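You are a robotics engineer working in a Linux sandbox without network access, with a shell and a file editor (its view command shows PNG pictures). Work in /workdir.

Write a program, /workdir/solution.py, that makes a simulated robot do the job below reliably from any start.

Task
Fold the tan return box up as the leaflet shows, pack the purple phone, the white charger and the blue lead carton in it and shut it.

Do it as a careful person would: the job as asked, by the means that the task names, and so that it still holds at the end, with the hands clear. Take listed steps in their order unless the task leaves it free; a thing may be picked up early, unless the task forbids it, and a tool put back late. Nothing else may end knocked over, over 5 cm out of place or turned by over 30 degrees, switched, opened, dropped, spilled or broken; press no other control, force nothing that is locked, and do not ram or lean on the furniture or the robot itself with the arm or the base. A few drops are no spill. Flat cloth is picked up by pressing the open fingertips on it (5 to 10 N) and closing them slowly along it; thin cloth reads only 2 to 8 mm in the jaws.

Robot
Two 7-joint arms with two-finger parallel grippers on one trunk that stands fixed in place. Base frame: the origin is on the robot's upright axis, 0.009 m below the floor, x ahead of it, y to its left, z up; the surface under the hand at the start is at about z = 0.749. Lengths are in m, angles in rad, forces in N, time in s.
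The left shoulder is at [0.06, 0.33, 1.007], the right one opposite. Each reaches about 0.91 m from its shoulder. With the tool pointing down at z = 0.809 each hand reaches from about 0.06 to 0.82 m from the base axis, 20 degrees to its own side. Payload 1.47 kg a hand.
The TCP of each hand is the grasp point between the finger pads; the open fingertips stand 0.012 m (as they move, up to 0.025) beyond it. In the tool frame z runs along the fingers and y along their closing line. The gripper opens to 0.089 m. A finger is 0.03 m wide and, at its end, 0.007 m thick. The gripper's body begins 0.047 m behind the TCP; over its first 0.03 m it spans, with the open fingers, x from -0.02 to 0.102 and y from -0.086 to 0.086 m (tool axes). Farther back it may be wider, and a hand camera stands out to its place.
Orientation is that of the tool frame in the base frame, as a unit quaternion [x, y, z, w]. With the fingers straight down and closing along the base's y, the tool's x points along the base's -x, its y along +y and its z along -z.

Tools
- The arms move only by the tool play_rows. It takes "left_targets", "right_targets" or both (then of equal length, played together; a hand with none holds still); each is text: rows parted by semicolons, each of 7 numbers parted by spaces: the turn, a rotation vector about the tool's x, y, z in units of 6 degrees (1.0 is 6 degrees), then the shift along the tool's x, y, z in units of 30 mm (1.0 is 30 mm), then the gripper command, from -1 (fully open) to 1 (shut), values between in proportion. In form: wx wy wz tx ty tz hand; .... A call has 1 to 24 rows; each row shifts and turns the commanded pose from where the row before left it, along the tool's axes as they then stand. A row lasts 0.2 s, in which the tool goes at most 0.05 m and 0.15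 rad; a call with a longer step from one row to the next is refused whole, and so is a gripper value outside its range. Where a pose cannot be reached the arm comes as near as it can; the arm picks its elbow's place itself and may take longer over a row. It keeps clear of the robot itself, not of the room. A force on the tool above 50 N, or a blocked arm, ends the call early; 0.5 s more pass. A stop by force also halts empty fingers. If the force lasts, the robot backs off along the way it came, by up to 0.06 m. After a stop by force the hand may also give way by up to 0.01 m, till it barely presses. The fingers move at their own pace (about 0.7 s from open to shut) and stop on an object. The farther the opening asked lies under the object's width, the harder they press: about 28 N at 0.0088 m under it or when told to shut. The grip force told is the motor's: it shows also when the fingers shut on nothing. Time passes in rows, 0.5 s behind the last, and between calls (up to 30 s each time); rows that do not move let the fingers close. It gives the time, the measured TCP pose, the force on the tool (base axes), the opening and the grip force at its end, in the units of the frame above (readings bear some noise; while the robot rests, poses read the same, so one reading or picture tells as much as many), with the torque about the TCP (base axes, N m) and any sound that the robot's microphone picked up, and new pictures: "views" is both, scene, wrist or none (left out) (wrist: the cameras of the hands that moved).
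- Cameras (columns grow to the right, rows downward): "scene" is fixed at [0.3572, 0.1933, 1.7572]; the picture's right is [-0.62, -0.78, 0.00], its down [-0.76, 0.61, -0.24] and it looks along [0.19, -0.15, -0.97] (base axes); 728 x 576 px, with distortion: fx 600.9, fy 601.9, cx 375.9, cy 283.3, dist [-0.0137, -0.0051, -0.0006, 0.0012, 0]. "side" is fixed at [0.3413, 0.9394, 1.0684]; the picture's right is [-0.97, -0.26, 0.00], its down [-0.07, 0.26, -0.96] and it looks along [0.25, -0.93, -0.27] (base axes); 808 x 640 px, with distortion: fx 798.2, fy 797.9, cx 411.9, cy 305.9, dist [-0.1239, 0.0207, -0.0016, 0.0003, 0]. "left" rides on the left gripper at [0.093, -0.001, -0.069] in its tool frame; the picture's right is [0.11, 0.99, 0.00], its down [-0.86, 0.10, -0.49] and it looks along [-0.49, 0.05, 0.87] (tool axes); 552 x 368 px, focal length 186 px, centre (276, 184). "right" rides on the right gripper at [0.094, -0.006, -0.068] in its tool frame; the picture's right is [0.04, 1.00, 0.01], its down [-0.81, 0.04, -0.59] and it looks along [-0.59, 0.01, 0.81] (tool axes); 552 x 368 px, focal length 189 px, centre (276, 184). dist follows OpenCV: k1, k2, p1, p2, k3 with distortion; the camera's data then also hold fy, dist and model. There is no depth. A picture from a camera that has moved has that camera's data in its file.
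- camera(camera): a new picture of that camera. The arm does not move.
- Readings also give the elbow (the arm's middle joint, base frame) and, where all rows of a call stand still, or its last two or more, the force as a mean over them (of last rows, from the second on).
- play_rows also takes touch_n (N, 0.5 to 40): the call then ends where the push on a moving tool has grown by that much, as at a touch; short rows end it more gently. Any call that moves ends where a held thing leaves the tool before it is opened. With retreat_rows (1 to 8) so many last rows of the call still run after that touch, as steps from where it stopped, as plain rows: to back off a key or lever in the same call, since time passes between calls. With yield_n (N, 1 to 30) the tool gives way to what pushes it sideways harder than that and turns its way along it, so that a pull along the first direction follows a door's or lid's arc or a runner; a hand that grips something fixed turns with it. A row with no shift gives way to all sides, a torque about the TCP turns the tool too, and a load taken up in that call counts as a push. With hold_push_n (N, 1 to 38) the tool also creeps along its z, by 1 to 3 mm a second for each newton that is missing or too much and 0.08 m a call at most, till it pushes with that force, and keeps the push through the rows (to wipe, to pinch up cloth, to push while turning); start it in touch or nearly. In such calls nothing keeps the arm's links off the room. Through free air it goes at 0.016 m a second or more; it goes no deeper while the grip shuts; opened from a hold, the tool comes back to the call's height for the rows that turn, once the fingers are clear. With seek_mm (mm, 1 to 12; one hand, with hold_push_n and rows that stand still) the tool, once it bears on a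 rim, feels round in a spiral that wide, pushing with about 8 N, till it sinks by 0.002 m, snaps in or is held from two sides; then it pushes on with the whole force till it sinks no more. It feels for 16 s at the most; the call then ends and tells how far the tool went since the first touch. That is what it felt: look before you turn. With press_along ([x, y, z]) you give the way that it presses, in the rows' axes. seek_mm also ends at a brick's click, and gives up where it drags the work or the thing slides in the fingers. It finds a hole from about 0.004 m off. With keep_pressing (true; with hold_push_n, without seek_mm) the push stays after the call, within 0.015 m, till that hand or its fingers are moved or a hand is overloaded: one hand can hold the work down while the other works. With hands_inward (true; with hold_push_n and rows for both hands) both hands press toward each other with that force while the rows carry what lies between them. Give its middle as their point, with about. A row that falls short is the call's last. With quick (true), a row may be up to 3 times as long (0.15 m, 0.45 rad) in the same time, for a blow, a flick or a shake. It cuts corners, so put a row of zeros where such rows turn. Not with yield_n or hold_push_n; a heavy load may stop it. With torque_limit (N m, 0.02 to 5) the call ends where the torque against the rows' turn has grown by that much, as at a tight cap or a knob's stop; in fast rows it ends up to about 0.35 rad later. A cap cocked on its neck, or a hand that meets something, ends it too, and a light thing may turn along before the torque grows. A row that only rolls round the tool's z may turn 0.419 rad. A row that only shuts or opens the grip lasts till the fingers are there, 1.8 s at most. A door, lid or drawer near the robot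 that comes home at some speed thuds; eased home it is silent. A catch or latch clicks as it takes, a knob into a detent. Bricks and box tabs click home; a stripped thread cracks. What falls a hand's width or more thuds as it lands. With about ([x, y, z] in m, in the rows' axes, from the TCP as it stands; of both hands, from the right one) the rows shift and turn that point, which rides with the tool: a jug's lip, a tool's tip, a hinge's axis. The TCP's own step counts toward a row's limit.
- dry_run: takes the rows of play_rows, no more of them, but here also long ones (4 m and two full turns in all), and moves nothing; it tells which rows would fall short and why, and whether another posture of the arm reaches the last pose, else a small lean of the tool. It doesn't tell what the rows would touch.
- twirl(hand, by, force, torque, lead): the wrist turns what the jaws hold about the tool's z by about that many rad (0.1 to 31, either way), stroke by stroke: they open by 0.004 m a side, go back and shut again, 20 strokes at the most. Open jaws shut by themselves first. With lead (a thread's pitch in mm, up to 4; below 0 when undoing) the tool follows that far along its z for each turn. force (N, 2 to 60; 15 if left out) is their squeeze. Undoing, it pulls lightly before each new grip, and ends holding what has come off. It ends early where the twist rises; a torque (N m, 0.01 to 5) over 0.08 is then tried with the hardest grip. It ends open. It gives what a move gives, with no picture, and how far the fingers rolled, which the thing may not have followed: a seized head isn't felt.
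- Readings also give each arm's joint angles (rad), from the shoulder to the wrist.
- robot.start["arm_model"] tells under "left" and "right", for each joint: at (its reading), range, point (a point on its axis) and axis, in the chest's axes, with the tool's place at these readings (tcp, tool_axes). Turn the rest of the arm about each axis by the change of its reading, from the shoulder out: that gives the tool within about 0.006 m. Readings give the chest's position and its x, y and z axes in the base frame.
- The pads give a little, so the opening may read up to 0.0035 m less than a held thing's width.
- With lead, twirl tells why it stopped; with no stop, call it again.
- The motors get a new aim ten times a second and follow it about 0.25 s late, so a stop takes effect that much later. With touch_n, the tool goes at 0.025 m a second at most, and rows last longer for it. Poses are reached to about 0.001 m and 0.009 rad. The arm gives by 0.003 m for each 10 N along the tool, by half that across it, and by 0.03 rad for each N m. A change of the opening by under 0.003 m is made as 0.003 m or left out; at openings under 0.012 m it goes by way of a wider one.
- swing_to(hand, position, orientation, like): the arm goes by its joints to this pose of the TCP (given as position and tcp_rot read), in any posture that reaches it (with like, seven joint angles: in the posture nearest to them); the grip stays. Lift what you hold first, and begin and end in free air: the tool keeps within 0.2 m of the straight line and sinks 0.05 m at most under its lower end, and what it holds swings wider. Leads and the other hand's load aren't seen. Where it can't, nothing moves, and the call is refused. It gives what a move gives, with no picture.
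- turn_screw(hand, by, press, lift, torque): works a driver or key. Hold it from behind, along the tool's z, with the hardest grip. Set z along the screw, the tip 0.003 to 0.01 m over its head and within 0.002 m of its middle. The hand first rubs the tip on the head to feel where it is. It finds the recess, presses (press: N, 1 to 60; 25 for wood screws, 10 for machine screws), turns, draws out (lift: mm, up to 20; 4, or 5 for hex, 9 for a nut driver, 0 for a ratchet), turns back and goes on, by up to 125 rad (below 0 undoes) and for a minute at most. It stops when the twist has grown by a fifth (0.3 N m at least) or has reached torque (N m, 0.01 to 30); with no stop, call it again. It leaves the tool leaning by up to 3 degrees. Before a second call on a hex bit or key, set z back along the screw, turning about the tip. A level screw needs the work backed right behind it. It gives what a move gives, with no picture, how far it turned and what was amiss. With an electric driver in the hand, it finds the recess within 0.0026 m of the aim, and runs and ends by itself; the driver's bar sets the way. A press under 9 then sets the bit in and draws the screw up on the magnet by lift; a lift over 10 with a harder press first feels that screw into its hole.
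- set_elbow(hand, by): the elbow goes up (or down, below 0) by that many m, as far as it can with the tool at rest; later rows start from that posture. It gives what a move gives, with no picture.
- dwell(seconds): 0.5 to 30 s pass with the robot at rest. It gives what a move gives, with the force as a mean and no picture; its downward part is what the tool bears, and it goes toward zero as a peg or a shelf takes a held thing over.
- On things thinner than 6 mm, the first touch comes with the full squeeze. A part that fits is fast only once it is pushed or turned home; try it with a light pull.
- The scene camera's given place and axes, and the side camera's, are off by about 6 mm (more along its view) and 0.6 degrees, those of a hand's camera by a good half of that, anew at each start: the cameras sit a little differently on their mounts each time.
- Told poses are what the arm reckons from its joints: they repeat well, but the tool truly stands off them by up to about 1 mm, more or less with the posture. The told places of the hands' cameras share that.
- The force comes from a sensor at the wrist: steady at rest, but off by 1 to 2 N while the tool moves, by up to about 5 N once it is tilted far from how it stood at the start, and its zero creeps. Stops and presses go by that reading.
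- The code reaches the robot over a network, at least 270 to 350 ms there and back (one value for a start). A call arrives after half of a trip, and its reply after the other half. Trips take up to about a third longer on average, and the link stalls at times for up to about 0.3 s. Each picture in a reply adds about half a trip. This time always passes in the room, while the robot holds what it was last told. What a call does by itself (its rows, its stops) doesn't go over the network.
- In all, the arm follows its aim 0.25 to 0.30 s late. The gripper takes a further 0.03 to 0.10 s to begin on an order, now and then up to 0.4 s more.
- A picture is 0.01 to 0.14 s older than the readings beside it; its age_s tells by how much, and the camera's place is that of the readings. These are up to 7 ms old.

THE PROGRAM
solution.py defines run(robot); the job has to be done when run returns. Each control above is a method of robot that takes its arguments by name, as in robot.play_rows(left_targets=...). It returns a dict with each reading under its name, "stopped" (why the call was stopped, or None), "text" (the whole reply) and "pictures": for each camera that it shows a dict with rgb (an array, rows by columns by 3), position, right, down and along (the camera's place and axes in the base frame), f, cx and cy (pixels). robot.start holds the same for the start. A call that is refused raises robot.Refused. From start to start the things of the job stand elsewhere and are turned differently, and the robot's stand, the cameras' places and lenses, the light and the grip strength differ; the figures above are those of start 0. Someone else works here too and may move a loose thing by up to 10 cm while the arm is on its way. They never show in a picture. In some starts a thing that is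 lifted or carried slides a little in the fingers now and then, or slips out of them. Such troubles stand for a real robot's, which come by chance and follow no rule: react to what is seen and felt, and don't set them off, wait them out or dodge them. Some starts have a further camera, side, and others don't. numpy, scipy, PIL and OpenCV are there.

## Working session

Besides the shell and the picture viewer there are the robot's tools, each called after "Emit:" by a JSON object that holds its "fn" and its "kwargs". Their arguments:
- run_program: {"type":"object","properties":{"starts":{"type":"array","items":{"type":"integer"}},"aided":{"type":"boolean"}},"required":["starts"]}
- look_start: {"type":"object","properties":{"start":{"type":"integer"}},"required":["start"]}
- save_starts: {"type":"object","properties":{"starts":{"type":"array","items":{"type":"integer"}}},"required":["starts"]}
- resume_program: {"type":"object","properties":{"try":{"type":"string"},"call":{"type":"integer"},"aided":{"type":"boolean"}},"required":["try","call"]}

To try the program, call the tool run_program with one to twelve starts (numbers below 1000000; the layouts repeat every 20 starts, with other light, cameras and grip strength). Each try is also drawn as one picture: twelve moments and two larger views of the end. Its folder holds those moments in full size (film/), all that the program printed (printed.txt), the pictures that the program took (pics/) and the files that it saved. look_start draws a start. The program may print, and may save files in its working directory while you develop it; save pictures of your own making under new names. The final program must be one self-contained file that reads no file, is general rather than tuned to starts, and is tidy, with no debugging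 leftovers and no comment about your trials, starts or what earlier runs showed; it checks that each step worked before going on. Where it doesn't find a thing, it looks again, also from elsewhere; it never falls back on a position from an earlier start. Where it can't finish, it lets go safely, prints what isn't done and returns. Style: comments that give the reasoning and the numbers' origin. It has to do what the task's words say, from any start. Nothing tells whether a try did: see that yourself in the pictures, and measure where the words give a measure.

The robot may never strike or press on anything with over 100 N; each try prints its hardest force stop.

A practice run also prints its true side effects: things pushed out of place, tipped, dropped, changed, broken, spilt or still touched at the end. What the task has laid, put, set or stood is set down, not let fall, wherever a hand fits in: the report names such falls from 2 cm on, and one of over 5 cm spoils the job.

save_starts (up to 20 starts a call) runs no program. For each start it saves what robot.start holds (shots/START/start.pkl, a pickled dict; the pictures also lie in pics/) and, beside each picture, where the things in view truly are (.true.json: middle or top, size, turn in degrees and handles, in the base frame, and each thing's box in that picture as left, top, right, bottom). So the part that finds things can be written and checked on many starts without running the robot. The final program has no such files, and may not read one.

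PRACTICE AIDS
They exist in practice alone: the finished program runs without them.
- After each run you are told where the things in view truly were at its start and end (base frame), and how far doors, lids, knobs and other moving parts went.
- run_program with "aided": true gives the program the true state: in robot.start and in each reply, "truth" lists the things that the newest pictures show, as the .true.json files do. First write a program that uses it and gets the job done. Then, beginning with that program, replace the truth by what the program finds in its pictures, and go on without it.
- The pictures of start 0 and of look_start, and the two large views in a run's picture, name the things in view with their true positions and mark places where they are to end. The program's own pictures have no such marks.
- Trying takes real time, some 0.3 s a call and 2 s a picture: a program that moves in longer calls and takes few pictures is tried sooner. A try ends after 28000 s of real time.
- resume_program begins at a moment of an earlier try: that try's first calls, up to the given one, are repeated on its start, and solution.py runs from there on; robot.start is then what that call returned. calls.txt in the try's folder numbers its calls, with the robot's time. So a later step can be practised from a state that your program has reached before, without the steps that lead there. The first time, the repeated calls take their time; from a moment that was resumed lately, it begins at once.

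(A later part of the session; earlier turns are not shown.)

Emit:
{"fn": "run_program", "kwargs": {"starts": [1,12,5,27,18,9], "aided": true}}

```text
start 1: the program ran to its end; ended at 645 s after 238 calls; force stops 2, the hardest at 50 N; side effects: return box is still touched; picture: runs/073_start1/film.png
truly, at the start (base frame, m): tan return box middle [0.641, 0.061, 0.735], turned -9.0 degrees; purple phone middle [0.543, -0.257, 0.77], turned 43.0 degrees; tan return box inside top [0.641, 0.063, 0.737], turned -9.0 degrees; white charger middle [0.62, -0.275, 0.75], turned 24.0 degrees; blue lead carton middle [0.672, -0.358, 0.749], turned 3.0 degrees; tan return box left side middle [0.529, 0.08, 0.735], turned to 0.0 degrees (shut 90.0, open 0.0); tan return box left front ear middle [0.514, -0.013, 0.735], turned to 0.0 degrees (shut 90.0, open 0.0); tan return box left back ear middle [0.544, 0.171, 0.735], turned to 0.0 degrees (shut 90.0, open 0.0); red job board middle [0.61, -0.296, 0.747], turned 62.0 degrees; tan return box front wall middle [0.625, -0.031, 0.735], turned to -0.0 degrees (shut 90.0, open 0.0); tan return box wall top middle [0.622, -0.053, 0.735], turned to -0.0 degrees (shut 90.0, open 0.0); tan return box inner wall middle [0.618, -0.074, 0.735], turned to 0.0 degrees (shut 90.0, open 0.0); tan return box back wall middle [0.656, 0.154, 0.735], turned to -0.0 degrees (shut 90.0, open 0.0); tan return box left lid wing middle [0.568, 0.26, 0.735], turned to 0.0 degrees (shut 90.0, open 0.0); tan return box lid middle [0.67, 0.24, 0.735], turned to 0.0 degrees (shut 90.0, open 0.0); tan return box right side middle [0.752, 0.043, 0.735], turned to 0.0 degrees (shut 90.0, open 0.0)
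truly, at the end (base frame, m): tan return box middle [0.534, 0.092, 0.735], turned -2.0 degrees; purple phone middle [0.543, -0.257, 0.77], turned 43.0 degrees; tan return box inside top [0.534, 0.094, 0.737], turned -2.0 degrees; white charger middle [0.62, -0.275, 0.75], turned 24.0 degrees; blue lead carton middle [0.672, -0.358, 0.749], turned 3.0 degrees; tan return box front wall middle [0.531, -0.001, 0.735], turned to 0.4 degrees (shut 90.0, open 0.0); tan return box left side middle [0.421, 0.096, 0.737], turned to 5.3 degrees (shut 90.0, open 0.0); tan return box wall top middle [0.53, -0.023, 0.736], turned to -0.0 degrees (shut 90.0, open 0.0); tan return box left back ear middle [0.424, 0.188, 0.737], turned to 0.4 degrees (shut 90.0, open 0.0); tan return box inner wall middle [0.53, -0.045, 0.736], turned to 0.0 degrees (shut 90.0, open 0.0); tan return box back wall middle [0.537, 0.186, 0.735], turned to 0.0 degrees (shut 90.0, open 0.0); tan return box left front ear middle [0.418, 0.002, 0.738], turned to 1.3 degrees (shut 90.0, open 0.0); tan return box right front ear middle [0.644, -0.005, 0.738], turned to 0.0 degrees (shut 90.0, open 0.0); tan return box right side middle [0.647, 0.089, 0.738], turned to 7.0 degrees (shut 90.0, open 0.0); tan return box left lid wing middle [0.436, 0.279, 0.735], turned to 0.0 degrees (shut 90.0, open 0.0); tan return box lid middle [0.54, 0.274, 0.735], turned to -0.0 degrees (shut 90.0, open 0.0)
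truly, parts that move: tan return box left side turns from 90 (shut) to 0 (open) degrees: 0 at the start, -1.7 to 14.9 on the way, 5.3 at the end; tan return box left front ear turns from 90 (shut) to 0 (open) degrees: 0 at the start, 0 to 2 on the way, 1.3 at the end; tan return box left back ear turns from 90 (shut) to 0 (open) degrees: 0 at the start, 0 to 0.4 on the way, 0.4 at the end; tan return box front wall turns from 90 (shut) to 0 (open) degrees: -0 at the start, -0 to 0.6 on the way, 0.4 at the end; tan return box wall top turns from 90 (shut) to 0 (open) degrees: -0 at the start, -0 to -0 on the way, -0 at the end; tan return box inner wall turns from 90 (shut) to 0 (open) degrees: 0 at the start, 0 to 0 on the way, 0 at the end; tan return box back wall turns from 90 (shut) to 0 (open) degrees: -0 at the start, -0 to -0 on the way, 0 at the end; tan return box left lid wing turns from 90 (shut) to 0 (open) degrees: 0 at the start, 0 to 0 on the way, 0 at the end
('old',) 0>7 6>11 0>12 6>15
('a', 78, 4, 0, 4, 26) 7>8 7>11! 7>12 6>10
('b', 78, 6.5, 0, 4, 26) 7>11!m 7>10 6>11 5>10
('c', 78, 4, 3.1, 4, 26) 7>13 7>12 6>13m 6>8
('d', 78, 6.5, 3.1, 4, 32) 7>13 7>10 6>11 6>6
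('e', 78, 3.1, 0, 9, 26) 7>8m 7>13 6>10 5>9
time 645.1 calls 238

start 12: the program ran to its end; ended at 651 s after 240 calls; force stops 1, the hardest at 50 N; side effects: return box is still touched; picture: runs/073_start12/film.png
truly, at the start (base frame, m): tan return box middle [0.647, 0.252, 0.737], turned 10.0 degrees; purple phone middle [0.765, -0.201, 0.771], turned -128.0 degrees; tan return box inside top [0.647, 0.253, 0.738], turned 10.0 degrees; white charger middle [0.68, -0.216, 0.753], turned 19.0 degrees; blue lead carton middle [0.594, -0.19, 0.751], turned 27.0 degrees; tan return box left side middle [0.536, 0.232, 0.737], turned to 0.0 degrees (shut 90.0, open 0.0); tan return box left front ear middle [0.552, 0.139, 0.737], turned to 0.0 degrees (shut 90.0, open 0.0); tan return box left back ear middle [0.52, 0.323, 0.737], turned to 0.0 degrees (shut 90.0, open 0.0); red job board middle [0.674, -0.187, 0.749], turned -88.0 degrees; tan return box front wall middle [0.663, 0.16, 0.737], turned to -0.0 degrees (shut 90.0, open 0.0); tan return box wall top middle [0.667, 0.138, 0.737], turned to -0.0 degrees (shut 90.0, open 0.0); tan return box left lid wing middle [0.513, 0.415, 0.737], turned to 0.0 degrees (shut 90.0, open 0.0); tan return box inner wall middle [0.671, 0.116, 0.737], turned to 0.0 degrees (shut 90.0, open 0.0); tan return box back wall middle [0.631, 0.343, 0.737], turned to -0.0 degrees (shut 90.0, open 0.0); tan return box lid middle [0.615, 0.43, 0.737], turned to 0.0 degrees (shut 90.0, open 0.0); tan return box right side middle [0.758, 0.271, 0.737], turned to 0.0 degrees (shut 90.0, open 0.0)
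truly, at the end (base frame, m): tan return box middle [0.541, 0.136, 0.737], turned 7.0 degrees; purple phone middle [0.765, -0.201, 0.771], turned -128.0 degrees; tan return box inside top [0.541, 0.138, 0.738], turned 7.0 degrees; white charger middle [0.68, -0.216, 0.753], turned 19.0 degrees; blue lead carton middle [0.594, -0.19, 0.751], turned 27.0 degrees; tan return box front wall middle [0.553, 0.044, 0.737], turned to 0.1 degrees (shut 90.0, open 0.0); tan return box wall top middle [0.555, 0.021, 0.737], turned to -0.0 degrees (shut 90.0, open 0.0); tan return box left side middle [0.429, 0.122, 0.736], turned to -2.4 degrees (shut 90.0, open 0.0); tan return box left back ear middle [0.418, 0.214, 0.736], turned to 0.3 degrees (shut 90.0, open 0.0); tan return box inner wall middle [0.558, 0.0, 0.737], turned to 0.0 degrees (shut 90.0, open 0.0); tan return box back wall middle [0.53, 0.229, 0.737], turned to 0.0 degrees (shut 90.0, open 0.0); tan return box right front ear middle [0.665, 0.056, 0.739], turned to 0.0 degrees (shut 90.0, open 0.0); tan return box right side middle [0.653, 0.15, 0.739], turned to 7.1 degrees (shut 90.0, open 0.0); tan return box left front ear middle [0.441, 0.029, 0.736], turned to 0.6 degrees (shut 90.0, open 0.0); tan return box left lid wing middle [0.416, 0.306, 0.737], turned to 0.0 degrees (shut 90.0, open 0.0); tan return box lid middle [0.519, 0.316, 0.737], turned to -0.0 degrees (shut 90.0, open 0.0)
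truly, parts that move: tan return box left side turns from 90 (shut) to 0 (open) degrees: 0 at the start, -12.8 to 14.5 on the way, -2.4 at the end; tan return box left front ear turns from 90 (shut) to 0 (open) degrees: 0 at the start, 0 to 0.6 on the way, 0.6 at the end; tan return box left back ear turns from 90 (shut) to 0 (open) degrees: 0 at the start, 0 to 0.3 on the way, 0.3 at the end; tan return box front wall turns from 90 (shut) to 0 (open) degrees: -0 at the start, -0 to 0.1 on the way, 0.1 at the end; tan return box wall top turns from 90 (shut) to 0 (open) degrees: -0 at the start, -0 to -0 on the way, -0 at the end; tan return box left lid wing turns from 90 (shut) to 0 (open) degrees: 0 at the start, 0 to 0 on the way, 0 at the end; tan return box inner wall turns from 90 (shut) to 0 (open) degrees: 0 at the start, 0 to 0 on the way, 0 at the end; tan return box back wall turns from 90 (shut) to 0 (open) degrees: -0 at the start, -0 to -0 on the way, 0 at the end
('old',) 0>8 6>13 0>9 5>14
('a', 78, 4, 0, 4, 26) 7>10 6>10! 7>11 1>4
('b', 78, 6.5, 0, 4, 26) 6>7m 6>8 0>4 -1>1
('c', 78, 4, 3.1, 4, 26) 6>9m 7>16 -1>3 -2>1
('d', 78, 6.5, 3.1, 4, 32) 7>11 7>14 -2>-3 -2>1
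('e', 78, 3.1, 0, 9, 26) 7>7m 7>13 -2>1 -2>-2
time 651.2 calls 240

start 5: the program ran to its end; ended at 673 s after 241 calls; force stops 3, the hardest at 50 N; side effects: return box is still touched; picture: runs/073_start5/film.png
truly, at the start (base frame, m): tan return box middle [0.626, 0.168, 0.746], turned -2.0 degrees; purple phone middle [0.624, -0.165, 0.781], turned 27.0 degrees; tan return box inside top [0.626, 0.17, 0.748], turned -2.0 degrees; white charger middle [0.701, -0.116, 0.762], turned -14.0 degrees; blue lead carton middle [0.778, -0.087, 0.76], turned 65.0 degrees; tan return box left side middle [0.513, 0.172, 0.746], turned to 0.0 degrees (shut 90.0, open 0.0); tan return box left back ear middle [0.516, 0.265, 0.746], turned to 0.0 degrees (shut 90.0, open 0.0); tan return box left front ear middle [0.51, 0.078, 0.746], turned to 0.0 degrees (shut 90.0, open 0.0); tan return box left lid wing middle [0.529, 0.356, 0.746], turned to 0.0 degrees (shut 90.0, open 0.0); tan return box back wall middle [0.629, 0.262, 0.746], turned to -0.0 degrees (shut 90.0, open 0.0); tan return box front wall middle [0.622, 0.075, 0.746], turned to -0.0 degrees (shut 90.0, open 0.0); tan return box wall top middle [0.622, 0.053, 0.746], turned to -0.0 degrees (shut 90.0, open 0.0); tan return box inner wall middle [0.621, 0.031, 0.746], turned to 0.0 degrees (shut 90.0, open 0.0); red job board middle [0.707, -0.138, 0.758], turned 108.0 degrees; tan return box lid middle [0.632, 0.349, 0.746], turned to 0.0 degrees (shut 90.0, open 0.0); tan return box right side middle [0.739, 0.164, 0.746], turned to 0.0 degrees (shut 90.0, open 0.0)
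truly, at the end (base frame, m): tan return box middle [0.564, 0.163, 0.746], turned 12.0 degrees; purple phone middle [0.624, -0.165, 0.781], turned 27.0 degrees; tan return box inside top [0.564, 0.165, 0.748], turned 12.0 degrees; white charger middle [0.701, -0.116, 0.762], turned -14.0 degrees; blue lead carton middle [0.778, -0.087, 0.76], turned 65.0 degrees; tan return box front wall middle [0.584, 0.072, 0.747], turned to 0.7 degrees (shut 90.0, open 0.0); tan return box left side middle [0.454, 0.14, 0.748], turned to 4.6 degrees (shut 90.0, open 0.0); tan return box wall top middle [0.588, 0.05, 0.747], turned to -0.0 degrees (shut 90.0, open 0.0); tan return box left back ear middle [0.435, 0.23, 0.748], turned to 0.3 degrees (shut 90.0, open 0.0); tan return box inner wall middle [0.593, 0.028, 0.747], turned to 0.0 degrees (shut 90.0, open 0.0); tan return box back wall middle [0.545, 0.254, 0.746], turned to 0.0 degrees (shut 90.0, open 0.0); tan return box right front ear middle [0.694, 0.094, 0.749], turned to 0.0 degrees (shut 90.0, open 0.0); tan return box left front ear middle [0.474, 0.047, 0.748], turned to 0.7 degrees (shut 90.0, open 0.0); tan return box right side middle [0.675, 0.186, 0.749], turned to 6.7 degrees (shut 90.0, open 0.0); tan return box left lid wing middle [0.425, 0.321, 0.747], turned to 0.0 degrees (shut 90.0, open 0.0); tan return box lid middle [0.527, 0.34, 0.746], turned to -0.0 degrees (shut 90.0, open 0.0)
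truly, parts that move: tan return box left side turns from 90 (shut) to 0 (open) degrees: 0 at the start, -3.1 to 12.3 on the way, 4.6 at the end; tan return box left back ear turns from 90 (shut) to 0 (open) degrees: 0 at the start, 0 to 0.3 on the way, 0.3 at the end; tan return box left front ear turns from 90 (shut) to 0 (open) degrees: 0 at the start, 0 to 0.7 on the way, 0.7 at the end; tan return box left lid wing turns from 90 (shut) to 0 (open) degrees: 0 at the start, 0 to 0 on the way, 0 at the end; tan return box back wall turns from 90 (shut) to 0 (open) degrees: -0 at the start, -0 to 0.1 on the way, 0 at the end; tan return box front wall turns from 90 (shut) to 0 (open) degrees: -0 at the start, -0 to 0.9 on the way, 0.7 at the end; tan return box wall top turns from 90 (shut) to 0 (open) degrees: -0 at the start, -0 to -0 on the way, -0 at the end; tan return box inner wall turns from 90 (shut) to 0 (open) degrees: 0 at the start, 0 to 0 on the way, 0 at the end
('old',) 0>7 5>10 0>8 6>12
('a', 78, 4, 0, 4, 26) 7>6m 6>11 7>11 7>10
('b', 78, 6.5, 0, 4, 26) 6>11!m 6>13! 7>11 6>9
('c', 78, 4, 3.1, 4, 26) 7>15 7>15 6>11 6>11
('d', 78, 6.5, 3.1, 4, 32) 7>10 7>8 7>11!m 4>6
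('e', 78, 3.1, 0, 9, 26) 7>7m 7>10 4>9 5>9
time 672.6 calls 241

start 27: the program ran to its end; ended at 653 s after 237 calls; force stops 1, the hardest at 58 N; side effects: return box is still touched; picture: runs/073_start27/film.png
truly, at the start (base frame, m): tan return box middle [0.518, -0.188, 0.743], turned -29.0 degrees; purple phone middle [0.437, -0.523, 0.778], turned 128.0 degrees; tan return box inside top [0.519, -0.186, 0.744], turned -29.0 degrees; white charger middle [0.489, -0.562, 0.759], turned 23.0 degrees; blue lead carton middle [0.589, -0.597, 0.757], turned 48.0 degrees; tan return box left back ear middle [0.465, -0.052, 0.743], turned to 0.0 degrees (shut 90.0, open 0.0); tan return box left lid wing middle [0.517, 0.023, 0.743], turned to 0.0 degrees (shut 90.0, open 0.0); red job board middle [0.52, -0.561, 0.755], turned 75.0 degrees; tan return box left side middle [0.419, -0.133, 0.743], turned to 0.0 degrees (shut 90.0, open 0.0); tan return box back wall middle [0.564, -0.107, 0.743], turned to -0.0 degrees (shut 90.0, open 0.0); tan return box lid middle [0.607, -0.03, 0.743], turned to 0.0 degrees (shut 90.0, open 0.0); tan return box inner wall middle [0.451, -0.308, 0.743], turned to 0.0 degrees (shut 90.0, open 0.0); tan return box wall top middle [0.461, -0.289, 0.743], turned to 0.0 degrees (shut 90.0, open 0.0); tan return box lid flap middle [0.647, 0.043, 0.743], turned to 0.0 degrees (shut 90.0, open 0.0); tan return box front wall middle [0.472, -0.269, 0.743], turned to -0.0 degrees (shut 90.0, open 0.0); tan return box right front ear middle [0.57, -0.325, 0.743], turned to 0.0 degrees (shut 90.0, open 0.0)
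truly, at the end (base frame, m): tan return box middle [0.472, 0.003, 0.743], turned -10.0 degrees; purple phone middle [0.437, -0.523, 0.778], turned 128.0 degrees; tan return box inside top [0.472, 0.004, 0.744], turned -10.0 degrees; white charger middle [0.489, -0.562, 0.759], turned 23.0 degrees; blue lead carton middle [0.589, -0.597, 0.757], turned 48.0 degrees; tan return box front wall middle [0.456, -0.089, 0.743], turned to 0.4 degrees (shut 90.0, open 0.0); tan return box left side middle [0.36, 0.022, 0.745], turned to 5.5 degrees (shut 90.0, open 0.0); tan return box wall top middle [0.452, -0.111, 0.743], turned to -0.1 degrees (shut 90.0, open 0.0); tan return box left back ear middle [0.377, 0.113, 0.745], turned to 0.4 degrees (shut 90.0, open 0.0); tan return box inner wall middle [0.448, -0.133, 0.743], turned to 0.0 degrees (shut 90.0, open 0.0); tan return box back wall middle [0.488, 0.095, 0.743], turned to 0.0 degrees (shut 90.0, open 0.0); tan return box left front ear middle [0.344, -0.07, 0.745], turned to 1.3 degrees (shut 90.0, open 0.0); tan return box right front ear middle [0.566, -0.11, 0.745], turned to 0.0 degrees (shut 90.0, open 0.0); tan return box right side middle [0.583, -0.017, 0.745], turned to 7.0 degrees (shut 90.0, open 0.0); tan return box left lid wing middle [0.402, 0.202, 0.743], turned to 0.0 degrees (shut 90.0, open 0.0); tan return box lid middle [0.503, 0.181, 0.743], turned to -0.0 degrees (shut 90.0, open 0.0)
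truly, parts that move: tan return box left back ear turns from 90 (shut) to 0 (open) degrees: 0 at the start, 0 to 0.4 on the way, 0.4 at the end; tan return box left lid wing turns from 90 (shut) to 0 (open) degrees: 0 at the start, 0 to 0 on the way, 0 at the end; tan return box left side turns from 90 (shut) to 0 (open) degrees: 0 at the start, -1.5 to 13.7 on the way, 5.5 at the end; tan return box back wall turns from 90 (shut) to 0 (open) degrees: -0 at the start, -0 to -0 on the way, 0 at the end; tan return box lid turns from 90 (shut) to 0 (open) degrees: 0 at the start, 0 to 0 on the way, -0 at the end; tan return box inner wall turns from 90 (shut) to 0 (open) degrees: 0 at the start, 0 to 0.1 on the way, 0 at the end; tan return box wall top turns from 90 (shut) to 0 (open) degrees: 0 at the start, -0.1 to 0 on the way, -0.1 at the end; tan return box lid flap turns from 90 (shut) to 0 (open) degrees: 0 at the start, -0.1 to 0 on the way, 0 at the end
('old',) 0>6 6>10 0>11 5>14
('a', 78, 4, 0, 4, 26) 7>10 7>11 6>12 6>9
('b', 78, 6.5, 0, 4, 26) 7>11!m 7>12 6>12m 6>10
('c', 78, 4, 3.1, 4, 26) 7>13 7>11 6>12 6>11
('d', 78, 6.5, 3.1, 4, 32) 7>11 7>10 6>7 6>6
('e', 78, 3.1, 0, 9, 26) 7>11 7>12 6>11 6>8
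time 652.5 calls 237

start 18: the program ran to its end; ended at 647 s after 242 calls; force stops 2, the hardest at 50 N; side effects: return box is still touched; picture: runs/073_start18/film.png
truly, at the start (base frame, m): tan return box middle [0.558, 0.144, 0.734], turned 57.0 degrees; purple phone middle [0.501, -0.134, 0.766], turned 160.0 degrees; tan return box inside top [0.557, 0.145, 0.736], turned 57.0 degrees; white charger middle [0.564, -0.197, 0.75], turned 18.0 degrees; blue lead carton middle [0.655, -0.21, 0.747], turned -112.0 degrees; tan return box lid middle [0.406, 0.242, 0.734], turned to 0.0 degrees (shut 90.0, open 0.0); tan return box back wall middle [0.48, 0.194, 0.734], turned to -0.0 degrees (shut 90.0, open 0.0); red job board middle [0.577, -0.179, 0.745], turned 59.0 degrees; tan return box left lid wing middle [0.348, 0.156, 0.734], turned to 0.0 degrees (shut 90.0, open 0.0); tan return box left back ear middle [0.42, 0.099, 0.734], turned to 0.0 degrees (shut 90.0, open 0.0); tan return box lid flap middle [0.335, 0.287, 0.734], turned to 0.0 degrees (shut 90.0, open 0.0); tan return box right lid wing middle [0.459, 0.33, 0.734], turned to 0.0 degrees (shut 90.0, open 0.0); tan return box right back ear middle [0.541, 0.289, 0.734], turned to 0.0 degrees (shut 90.0, open 0.0); tan return box left side middle [0.497, 0.049, 0.734], turned to 0.0 degrees (shut 90.0, open 0.0); tan return box left front ear middle [0.577, -0.002, 0.734], turned to 0.0 degrees (shut 90.0, open 0.0); tan return box right side middle [0.619, 0.239, 0.734], turned to 0.0 degrees (shut 90.0, open 0.0)
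truly, at the end (base frame, m): tan return box middle [0.461, 0.18, 0.734], turned 16.0 degrees; purple phone middle [0.501, -0.134, 0.766], turned 160.0 degrees; tan return box inside top [0.46, 0.182, 0.736], turned 16.0 degrees; white charger middle [0.564, -0.197, 0.75], turned 18.0 degrees; blue lead carton middle [0.655, -0.21, 0.747], turned -112.0 degrees; tan return box front wall middle [0.486, 0.09, 0.734], turned to 0.3 degrees (shut 90.0, open 0.0); tan return box left side middle [0.352, 0.15, 0.737], turned to 7.0 degrees (shut 90.0, open 0.0); tan return box wall top middle [0.492, 0.069, 0.735], turned to -0.0 degrees (shut 90.0, open 0.0); tan return box left back ear middle [0.327, 0.239, 0.737], turned to 0.0 degrees (shut 90.0, open 0.0); tan return box inner wall middle [0.498, 0.047, 0.735], turned to 0.0 degrees (shut 90.0, open 0.0); tan return box back wall middle [0.436, 0.27, 0.734], turned to 0.0 degrees (shut 90.0, open 0.0); tan return box right front ear middle [0.595, 0.119, 0.737], turned to 0.0 degrees (shut 90.0, open 0.0); tan return box left front ear middle [0.377, 0.059, 0.737], turned to 0.0 degrees (shut 90.0, open 0.0); tan return box right side middle [0.57, 0.21, 0.737], turned to 7.2 degrees (shut 90.0, open 0.0); tan return box left lid wing middle [0.312, 0.329, 0.734], turned to 0.0 degrees (shut 90.0, open 0.0); tan return box lid middle [0.412, 0.355, 0.734], turned to -0.0 degrees (shut 90.0, open 0.0)
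truly, parts that move: tan return box lid turns from 90 (shut) to 0 (open) degrees: 0 at the start, 0 to 0 on the way, -0 at the end; tan return box back wall turns from 90 (shut) to 0 (open) degrees: -0 at the start, -0 to -0 on the way, 0 at the end; tan return box left lid wing turns from 90 (shut) to 0 (open) degrees: 0 at the start, 0 to 0 on the way, 0 at the end; tan return box left back ear turns from 90 (shut) to 0 (open) degrees: 0 at the start, 0 to 0 on the way, 0 at the end; tan return box lid flap turns from 90 (shut) to 0 (open) degrees: 0 at the start, 0 to 0 on the way, 0 at the end; tan return box right lid wing turns from 90 (shut) to 0 (open) degrees: 0 at the start, 0 to 0 on the way, 0 at the end; tan return box right back ear turns from 90 (shut) to 0 (open) degrees: 0 at the start, 0 to 0 on the way, 0 at the end; tan return box left side turns from 90 (shut) to 0 (open) degrees: 0 at the start, 0 to 15.2 on the way, 7 at the end
('old',) 0>8 6>14 0>10 6>11
('a', 78, 4, 0, 4, 26) 7>12 7>13 7>12 7>10
('b', 78, 6.5, 0, 4, 26) 7>13 7>16 7>11 7>9
('c', 78, 4, 3.1, 4, 26) 7>15 7>16 7>14 7>15
('d', 78, 6.5, 3.1, 4, 32) 7>12!m 7>12! 7>7 7>8
('e', 78, 3.1, 0, 9, 26) 7>12 7>14 7>12 7>12
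time 646.4 calls 242

start 9: the program ran to its end; ended at 635 s after 229 calls; force stops 0; side effects: return box is still touched; picture: runs/073_start9/film.png
truly, at the start (base frame, m): tan return box middle [0.559, 0.057, 0.748], turned 23.0 degrees; purple phone middle [0.644, -0.215, 0.781], turned 116.0 degrees; tan return box inside top [0.558, 0.058, 0.749], turned 23.0 degrees; white charger middle [0.669, -0.271, 0.763], turned -164.0 degrees; blue lead carton middle [0.718, -0.334, 0.761], turned 31.0 degrees; tan return box left back ear middle [0.419, 0.098, 0.748], turned to 0.0 degrees (shut 90.0, open 0.0); tan return box left side middle [0.455, 0.012, 0.748], turned to 0.0 degrees (shut 90.0, open 0.0); red job board middle [0.683, -0.289, 0.759], turned 28.0 degrees; tan return box left lid wing middle [0.391, 0.185, 0.748], turned to 0.0 degrees (shut 90.0, open 0.0); tan return box back wall middle [0.522, 0.143, 0.748], turned to -0.0 degrees (shut 90.0, open 0.0); tan return box left front ear middle [0.492, -0.074, 0.748], turned to 0.0 degrees (shut 90.0, open 0.0); tan return box lid middle [0.488, 0.224, 0.748], turned to -0.0 degrees (shut 90.0, open 0.0); tan return box front wall middle [0.595, -0.029, 0.748], turned to -0.0 degrees (shut 90.0, open 0.0); tan return box wall top middle [0.604, -0.05, 0.748], turned to -0.0 degrees (shut 90.0, open 0.0); tan return box inner wall middle [0.613, -0.07, 0.748], turned to 0.0 degrees (shut 90.0, open 0.0); tan return box lid flap middle [0.455, 0.3, 0.748], turned to 0.0 degrees (shut 90.0, open 0.0)
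truly, at the end (base frame, m): tan return box middle [0.501, 0.045, 0.748], turned 0.0 degrees; purple phone middle [0.644, -0.215, 0.781], turned 116.0 degrees; tan return box inside top [0.501, 0.047, 0.749], turned 0.0 degrees; white charger middle [0.669, -0.271, 0.763], turned -164.0 degrees; blue lead carton middle [0.718, -0.334, 0.761], turned 31.0 degrees; tan return box front wall middle [0.501, -0.048, 0.748], turned to 0.1 degrees (shut 90.0, open 0.0); tan return box left side middle [0.388, 0.046, 0.749], turned to 2.5 degrees (shut 90.0, open 0.0); tan return box wall top middle [0.501, -0.07, 0.748], turned to -0.1 degrees (shut 90.0, open 0.0); tan return box left back ear middle [0.389, 0.138, 0.749], turned to 0.0 degrees (shut 90.0, open 0.0); tan return box inner wall middle [0.501, -0.092, 0.748], turned to 0.0 degrees (shut 90.0, open 0.0); tan return box back wall middle [0.501, 0.139, 0.748], turned to 0.0 degrees (shut 90.0, open 0.0); tan return box right front ear middle [0.613, -0.049, 0.75], turned to 0.0 degrees (shut 90.0, open 0.0); tan return box left front ear middle [0.388, -0.048, 0.749], turned to 1.2 degrees (shut 90.0, open 0.0); tan return box right side middle [0.614, 0.045, 0.75], turned to 7.1 degrees (shut 90.0, open 0.0); tan return box left lid wing middle [0.398, 0.23, 0.748], turned to -0.0 degrees (shut 90.0, open 0.0); tan return box lid middle [0.502, 0.227, 0.748], turned to -0.0 degrees (shut 90.0, open 0.0)
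truly, parts that move: tan return box left back ear turns from 90 (shut) to 0 (open) degrees: 0 at the start, 0 to 0 on the way, 0 at the end; tan return box left side turns from 90 (shut) to 0 (open) degrees: 0 at the start, -5.1 to 14.1 on the way, 2.5 at the end; tan return box left lid wing turns from 90 (shut) to 0 (open) degrees: 0 at the start, 0 to 0 on the way, -0 at the end; tan return box back wall turns from 90 (shut) to 0 (open) degrees: -0 at the start, -0 to -0 on the way, 0 at the end; tan return box left front ear turns from 90 (shut) to 0 (open) degrees: 0 at the start, 0 to 2.7 on the way, 1.2 at the end; tan return box lid turns from 90 (shut) to 0 (open) degrees: -0 at the start, -0 to -0 on the way, -0 at the end; tan return box front wall turns from 90 (shut) to 0 (open) degrees: -0 at the start, -0 to 0.1 on the way, 0.1 at the end; tan return box wall top turns from 90 (shut) to 0 (open) degrees: -0 at the start, -0.1 to -0 on the way, -0.1 at the end
('old',) 0>8 6>13 0>8 1>14
('a', 78, 4, 0, 4, 26) 7>8 7>12 2>6 2>6
('b', 78, 6.5, 0, 4, 26) 7>9 7>10 1>6 2>6
('c', 78, 4, 3.1, 4, 26) 7>15 7>16 2>9 3>7
('d', 78, 6.5, 3.1, 4, 32) 7>12 7>15 3>12 4>7
('e', 78, 3.1, 0, 9, 26) 7>10 7>12 4>9 3>7
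time 635.3 calls 229
```

```bash
cd /workdir && ./t 70.18 'left wing' -a | grep -v "withdraw\|hover\|wait" | cut -c1-200 | head -40; grep -B4 -A1 "passed its limit" runs/073_start27/trace.txt | cut -c1-260
```

```text
===== fold the lid's left wing
   look err [-1.2  0.6] -0.06 LW=0(0.1)
[199] pinch L:-82.7,213.1,1.1 F0.7,2.2,10.9 g82.1/4 r:0.1,149.6,5.3 F-2.3,-3.5,30.9 g0.0/19 |  | box 1.3,-0.8 0
[200] pinch L:-81.6,212.5,1.2 F-1.9,3.2,20.5 g74.1/13 r:0.1,149.6,5.4 F-2.1,-3.1,30.5 g0.0/20 |  | box 1.3,-0.8 0
[201] pinch L:-75.6,213.4,10.4 F-0.5,1.4,2.5 g57.4/0 r:-0.1,149.6,6.1 F-0.1,-1.0,2.0 g0.0/20 | LW=4 | box 0.4,-0.6 0 stopped in row 6 (left hand): the held thing left the tool; the commanded pose is n
[202] pinch L:-84.1,212.4,9.2 F-0.1,0.3,-0.3 g80.6/0 R:0.3,150.4,5.3 F-4.2,-4.2,32.5 g0.0/19 |  | box 0.4,-0.6 0
[203] bend L:-102.7,212.9,3.6 F0.1,-0.0,0.1 g44.5/0 r:0.3,150.4,5.3 F-4.1,-4.4,32.5 g0.0/20 |  | box 0.4,-0.6 0
[204] bend L:-59.4,211.5,21.9 F-0.1,-0.1,-0.6 g44.5/0 r:2.4,150.6,5.3 F-0.6,-2.1,30.7 g0.0/19 |  | box 1.5,0.2 -1
[206] bend L:-82.8,212.4,66.9 F0.3,0.1,-0.3 g44.5/0 r:2.5,150.6,5.3 F-0.5,-2.0,30.6 g0.0/19 |  | box 1.5,0.2 -1
!!!!! TROUBLE the left wing didn't come up
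   look err [-0.5  0.1] 0.15 LW=0(3.9)
[212] hold L:-20.0,270.0,169.4 F0.4,0.4,-0.2 g30.4/0 R:0.9,150.4,87.4 F-0.4,0.1,0.1 g0.0/19 |  | box 0.7,0.2 -0
   look err [-1.2  0.7] -0.12 LW=0(3.9)
[215] hold l:-20.7,269.2,169.8 F0.1,0.5,-0.3 g30.4/0 R:1.2,150.1,5.3 F-2.5,-3.5,32.0 g0.0/19 |  | box 1.1,-0.4 -0
   look err [-0.9  0.6] -0.00 LW=0(3.9)
[219] pinch L:-83.2,212.9,1.0 F-1.2,1.7,14.7 g83.6/7 r:0.9,149.9,5.3 F-1.5,-2.8,31.4 g0.0/19 |  | box 0.7,-0.6 -0
[220] pinch L:-81.2,212.9,1.2 F-3.7,3.6,25.8 g76.0/14 r:0.9,149.9,5.3 F-1.2,-2.5,31.1 g0.0/19 |  | box 0.7,-0.6 -0
[221] pinch L:-74.3,213.1,9.8 F0.2,1.1,3.3 g57.8/1 r:0.8,149.6,5.9 F0.1,-0.3,1.3 g0.0/19 |  | box 0.7,-0.6 -0 stopped in row 6 (left hand): the held thing left the tool; the commanded pose is now the 
[222] pinch L:-85.5,213.2,9.0 F0.0,0.1,-0.3 g80.2/0 R:0.7,149.7,5.1 F-1.0,-1.7,30.1 g0.0/19 |  | box 0.7,-0.6 -0
[223] bend L:-103.6,213.5,3.7 F-0.2,0.4,0.8 g44.1/0 r:0.7,149.6,5.1 F-0.9,-1.9,29.9 g0.0/20 |  | box 0.7,-0.6 -0
[224] bend L:-60.0,212.9,21.8 F0.5,0.3,-0.1 g44.1/0 r:2.3,149.9,5.4 F0.7,-0.6,29.1 g0.0/19 |  | box 0.7,-0.6 -0
[226] bend L:-83.6,213.3,65.8 F-0.2,0.2,-0.5 g44.1/0 r:2.3,149.9,5.4 F0.7,-0.9,29.3 g0.0/19 |  | box 0.7,-0.6 -0
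!!!!! TROUBLE the left wing didn't come up
   look err [-0.9  0.4] 0.14 LW=0(4.6)
[232] hold L:-19.9,270.8,168.3 F0.3,0.7,-0.1 g30.0/0 R:0.2,150.8,87.6 F-0.4,-0.2,0.1 g0.0/20 |  | box 0.5,-0.3 0
   look err [-1.5  0.9] -0.14 LW=0(4.6)
[235] hold l:-21.1,269.8,168.7 F0.3,0.5,0.0 g30.0/0 R:0.7,150.5,5.3 F-3.2,-4.0,30.3 g0.0/20 |  | box 1.1,-0.8 1
   look err [-1.2  0.6] -0.08 LW=0(4.6)
[239] pinch L:-82.5,213.1,1.0 F-2.5,0.6,15.7 g83.2/8 r:0.5,150.4,5.3 F-2.7,-3.7,29.9 g0.0/19 |  | box 0.8,-0.9 1
[240] pinch L:-80.9,213.1,1.2 F-6.8,3.4,33.0 g75.6/22 r:0.5,150.4,5.3 F-2.3,-3.2,29.5 g0.0/20 |  | box 0.8,-0.9 1
[241] pinch L:-83.8,213.0,9.5 F0.1,0.6,-0.4 g80.6/0 r:0.5,150.4,5.3 F-2.8,-3.7,30.0 g0.0/19 | LW=20 | box 0.8,-0.9 1
[242] bend L:-102.7,213.2,3.7 F0.2,0.5,0.9 g43.7/0 r:0.6,150.5,5.3 F-3.0,-3.3,30.1 g0.0/19 |  | box 0.8,-0.9 1
[243] bend L:-61.8,213.0,22.3 F-5.3,0.9,0.3 g44.8/3 r:0.7,150.5,5.3 F-1.6,-2.6,29.3 g0.0/19 | LW=105 | box 0.8,-0.9 -0
[245] bend L:-82.5,214.0,66.6 F0.2,0.1,-0.1 g43.7/0 r:0.8,150.5,5.3 F-1.5,-2.7,29.3 g0.0/20 | LW=57 | box 0.8,-0.9 -0
[246] overbend L:-73.1,212.9,6.7 F-1.4,-1.5,5.0 g0.0/18 r:0.8,150.6,5.3 F-1.3,-2.3,29.3 g0.0/19 | LW=168 | box 0.9,0.1 -0
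[248] overbend L:-105.4,213.5,65.0 F-0.1,0.5,-0.5 g0.0/19 r:0.8,150.6,5.3 F-1.5,-2.7,29.5 g0.0/19 | LW=95 | box 0.9,0.1 -0
   look err [-1.4  0.7] -0.16 LW=97(95.2)
===== ('b', 78, 6.5, 0, 4, 26) right side 1.5
[118] 293s hover<exp L:97.4,29.3,39.1 F0.6,-0.6,0.1 g81.2/0 r:0.3,-41.1,3.9 F-1.8,-1.9,42.5 g0.0/22 |  | box -1.1,-0.1 0
[119] 297s pinch_v<exp L:89.1,30.5,1.1 F-0.6,0.9,26.5 g81.2/15 r:0.3,-41.1,3.9 F-0.4,-1.4,40.8 g0.0/20 |  | box -1.1,-0.1 0
[120] 298s pinch_v<exp L:91.4,30.2,1.1 F4.7,-0.9,26.4 g75.9/26 r:0.3,-41.1,3.9 F-0.4,-1.2,40.8 g0.0/21 |  | box -1.1,-0.1 0
[121] 301s pinch_v<exp L:92.4,31.9,4.4 F3.0,0.5,0.9 g70.4/1 r:-0.1,-40.2,5.2 F-1.1,-2.0,4.7 g9.9/0 | RS=20 | box -4.1,-0.6 1 stopped in row 8 (right hand): the force on the tool passed its limit at 58 N (the readings are from after the stop); the commanded pos
[122] 303s exp L:90.9,31.1,27.1 F0.0,-0.1,-0.2 g80.0/0 r:0.4,-39.8,5.0 F0.7,-0.1,3.7 g0.0/0 | RS=11 | box -5.0,-0.8 1
```

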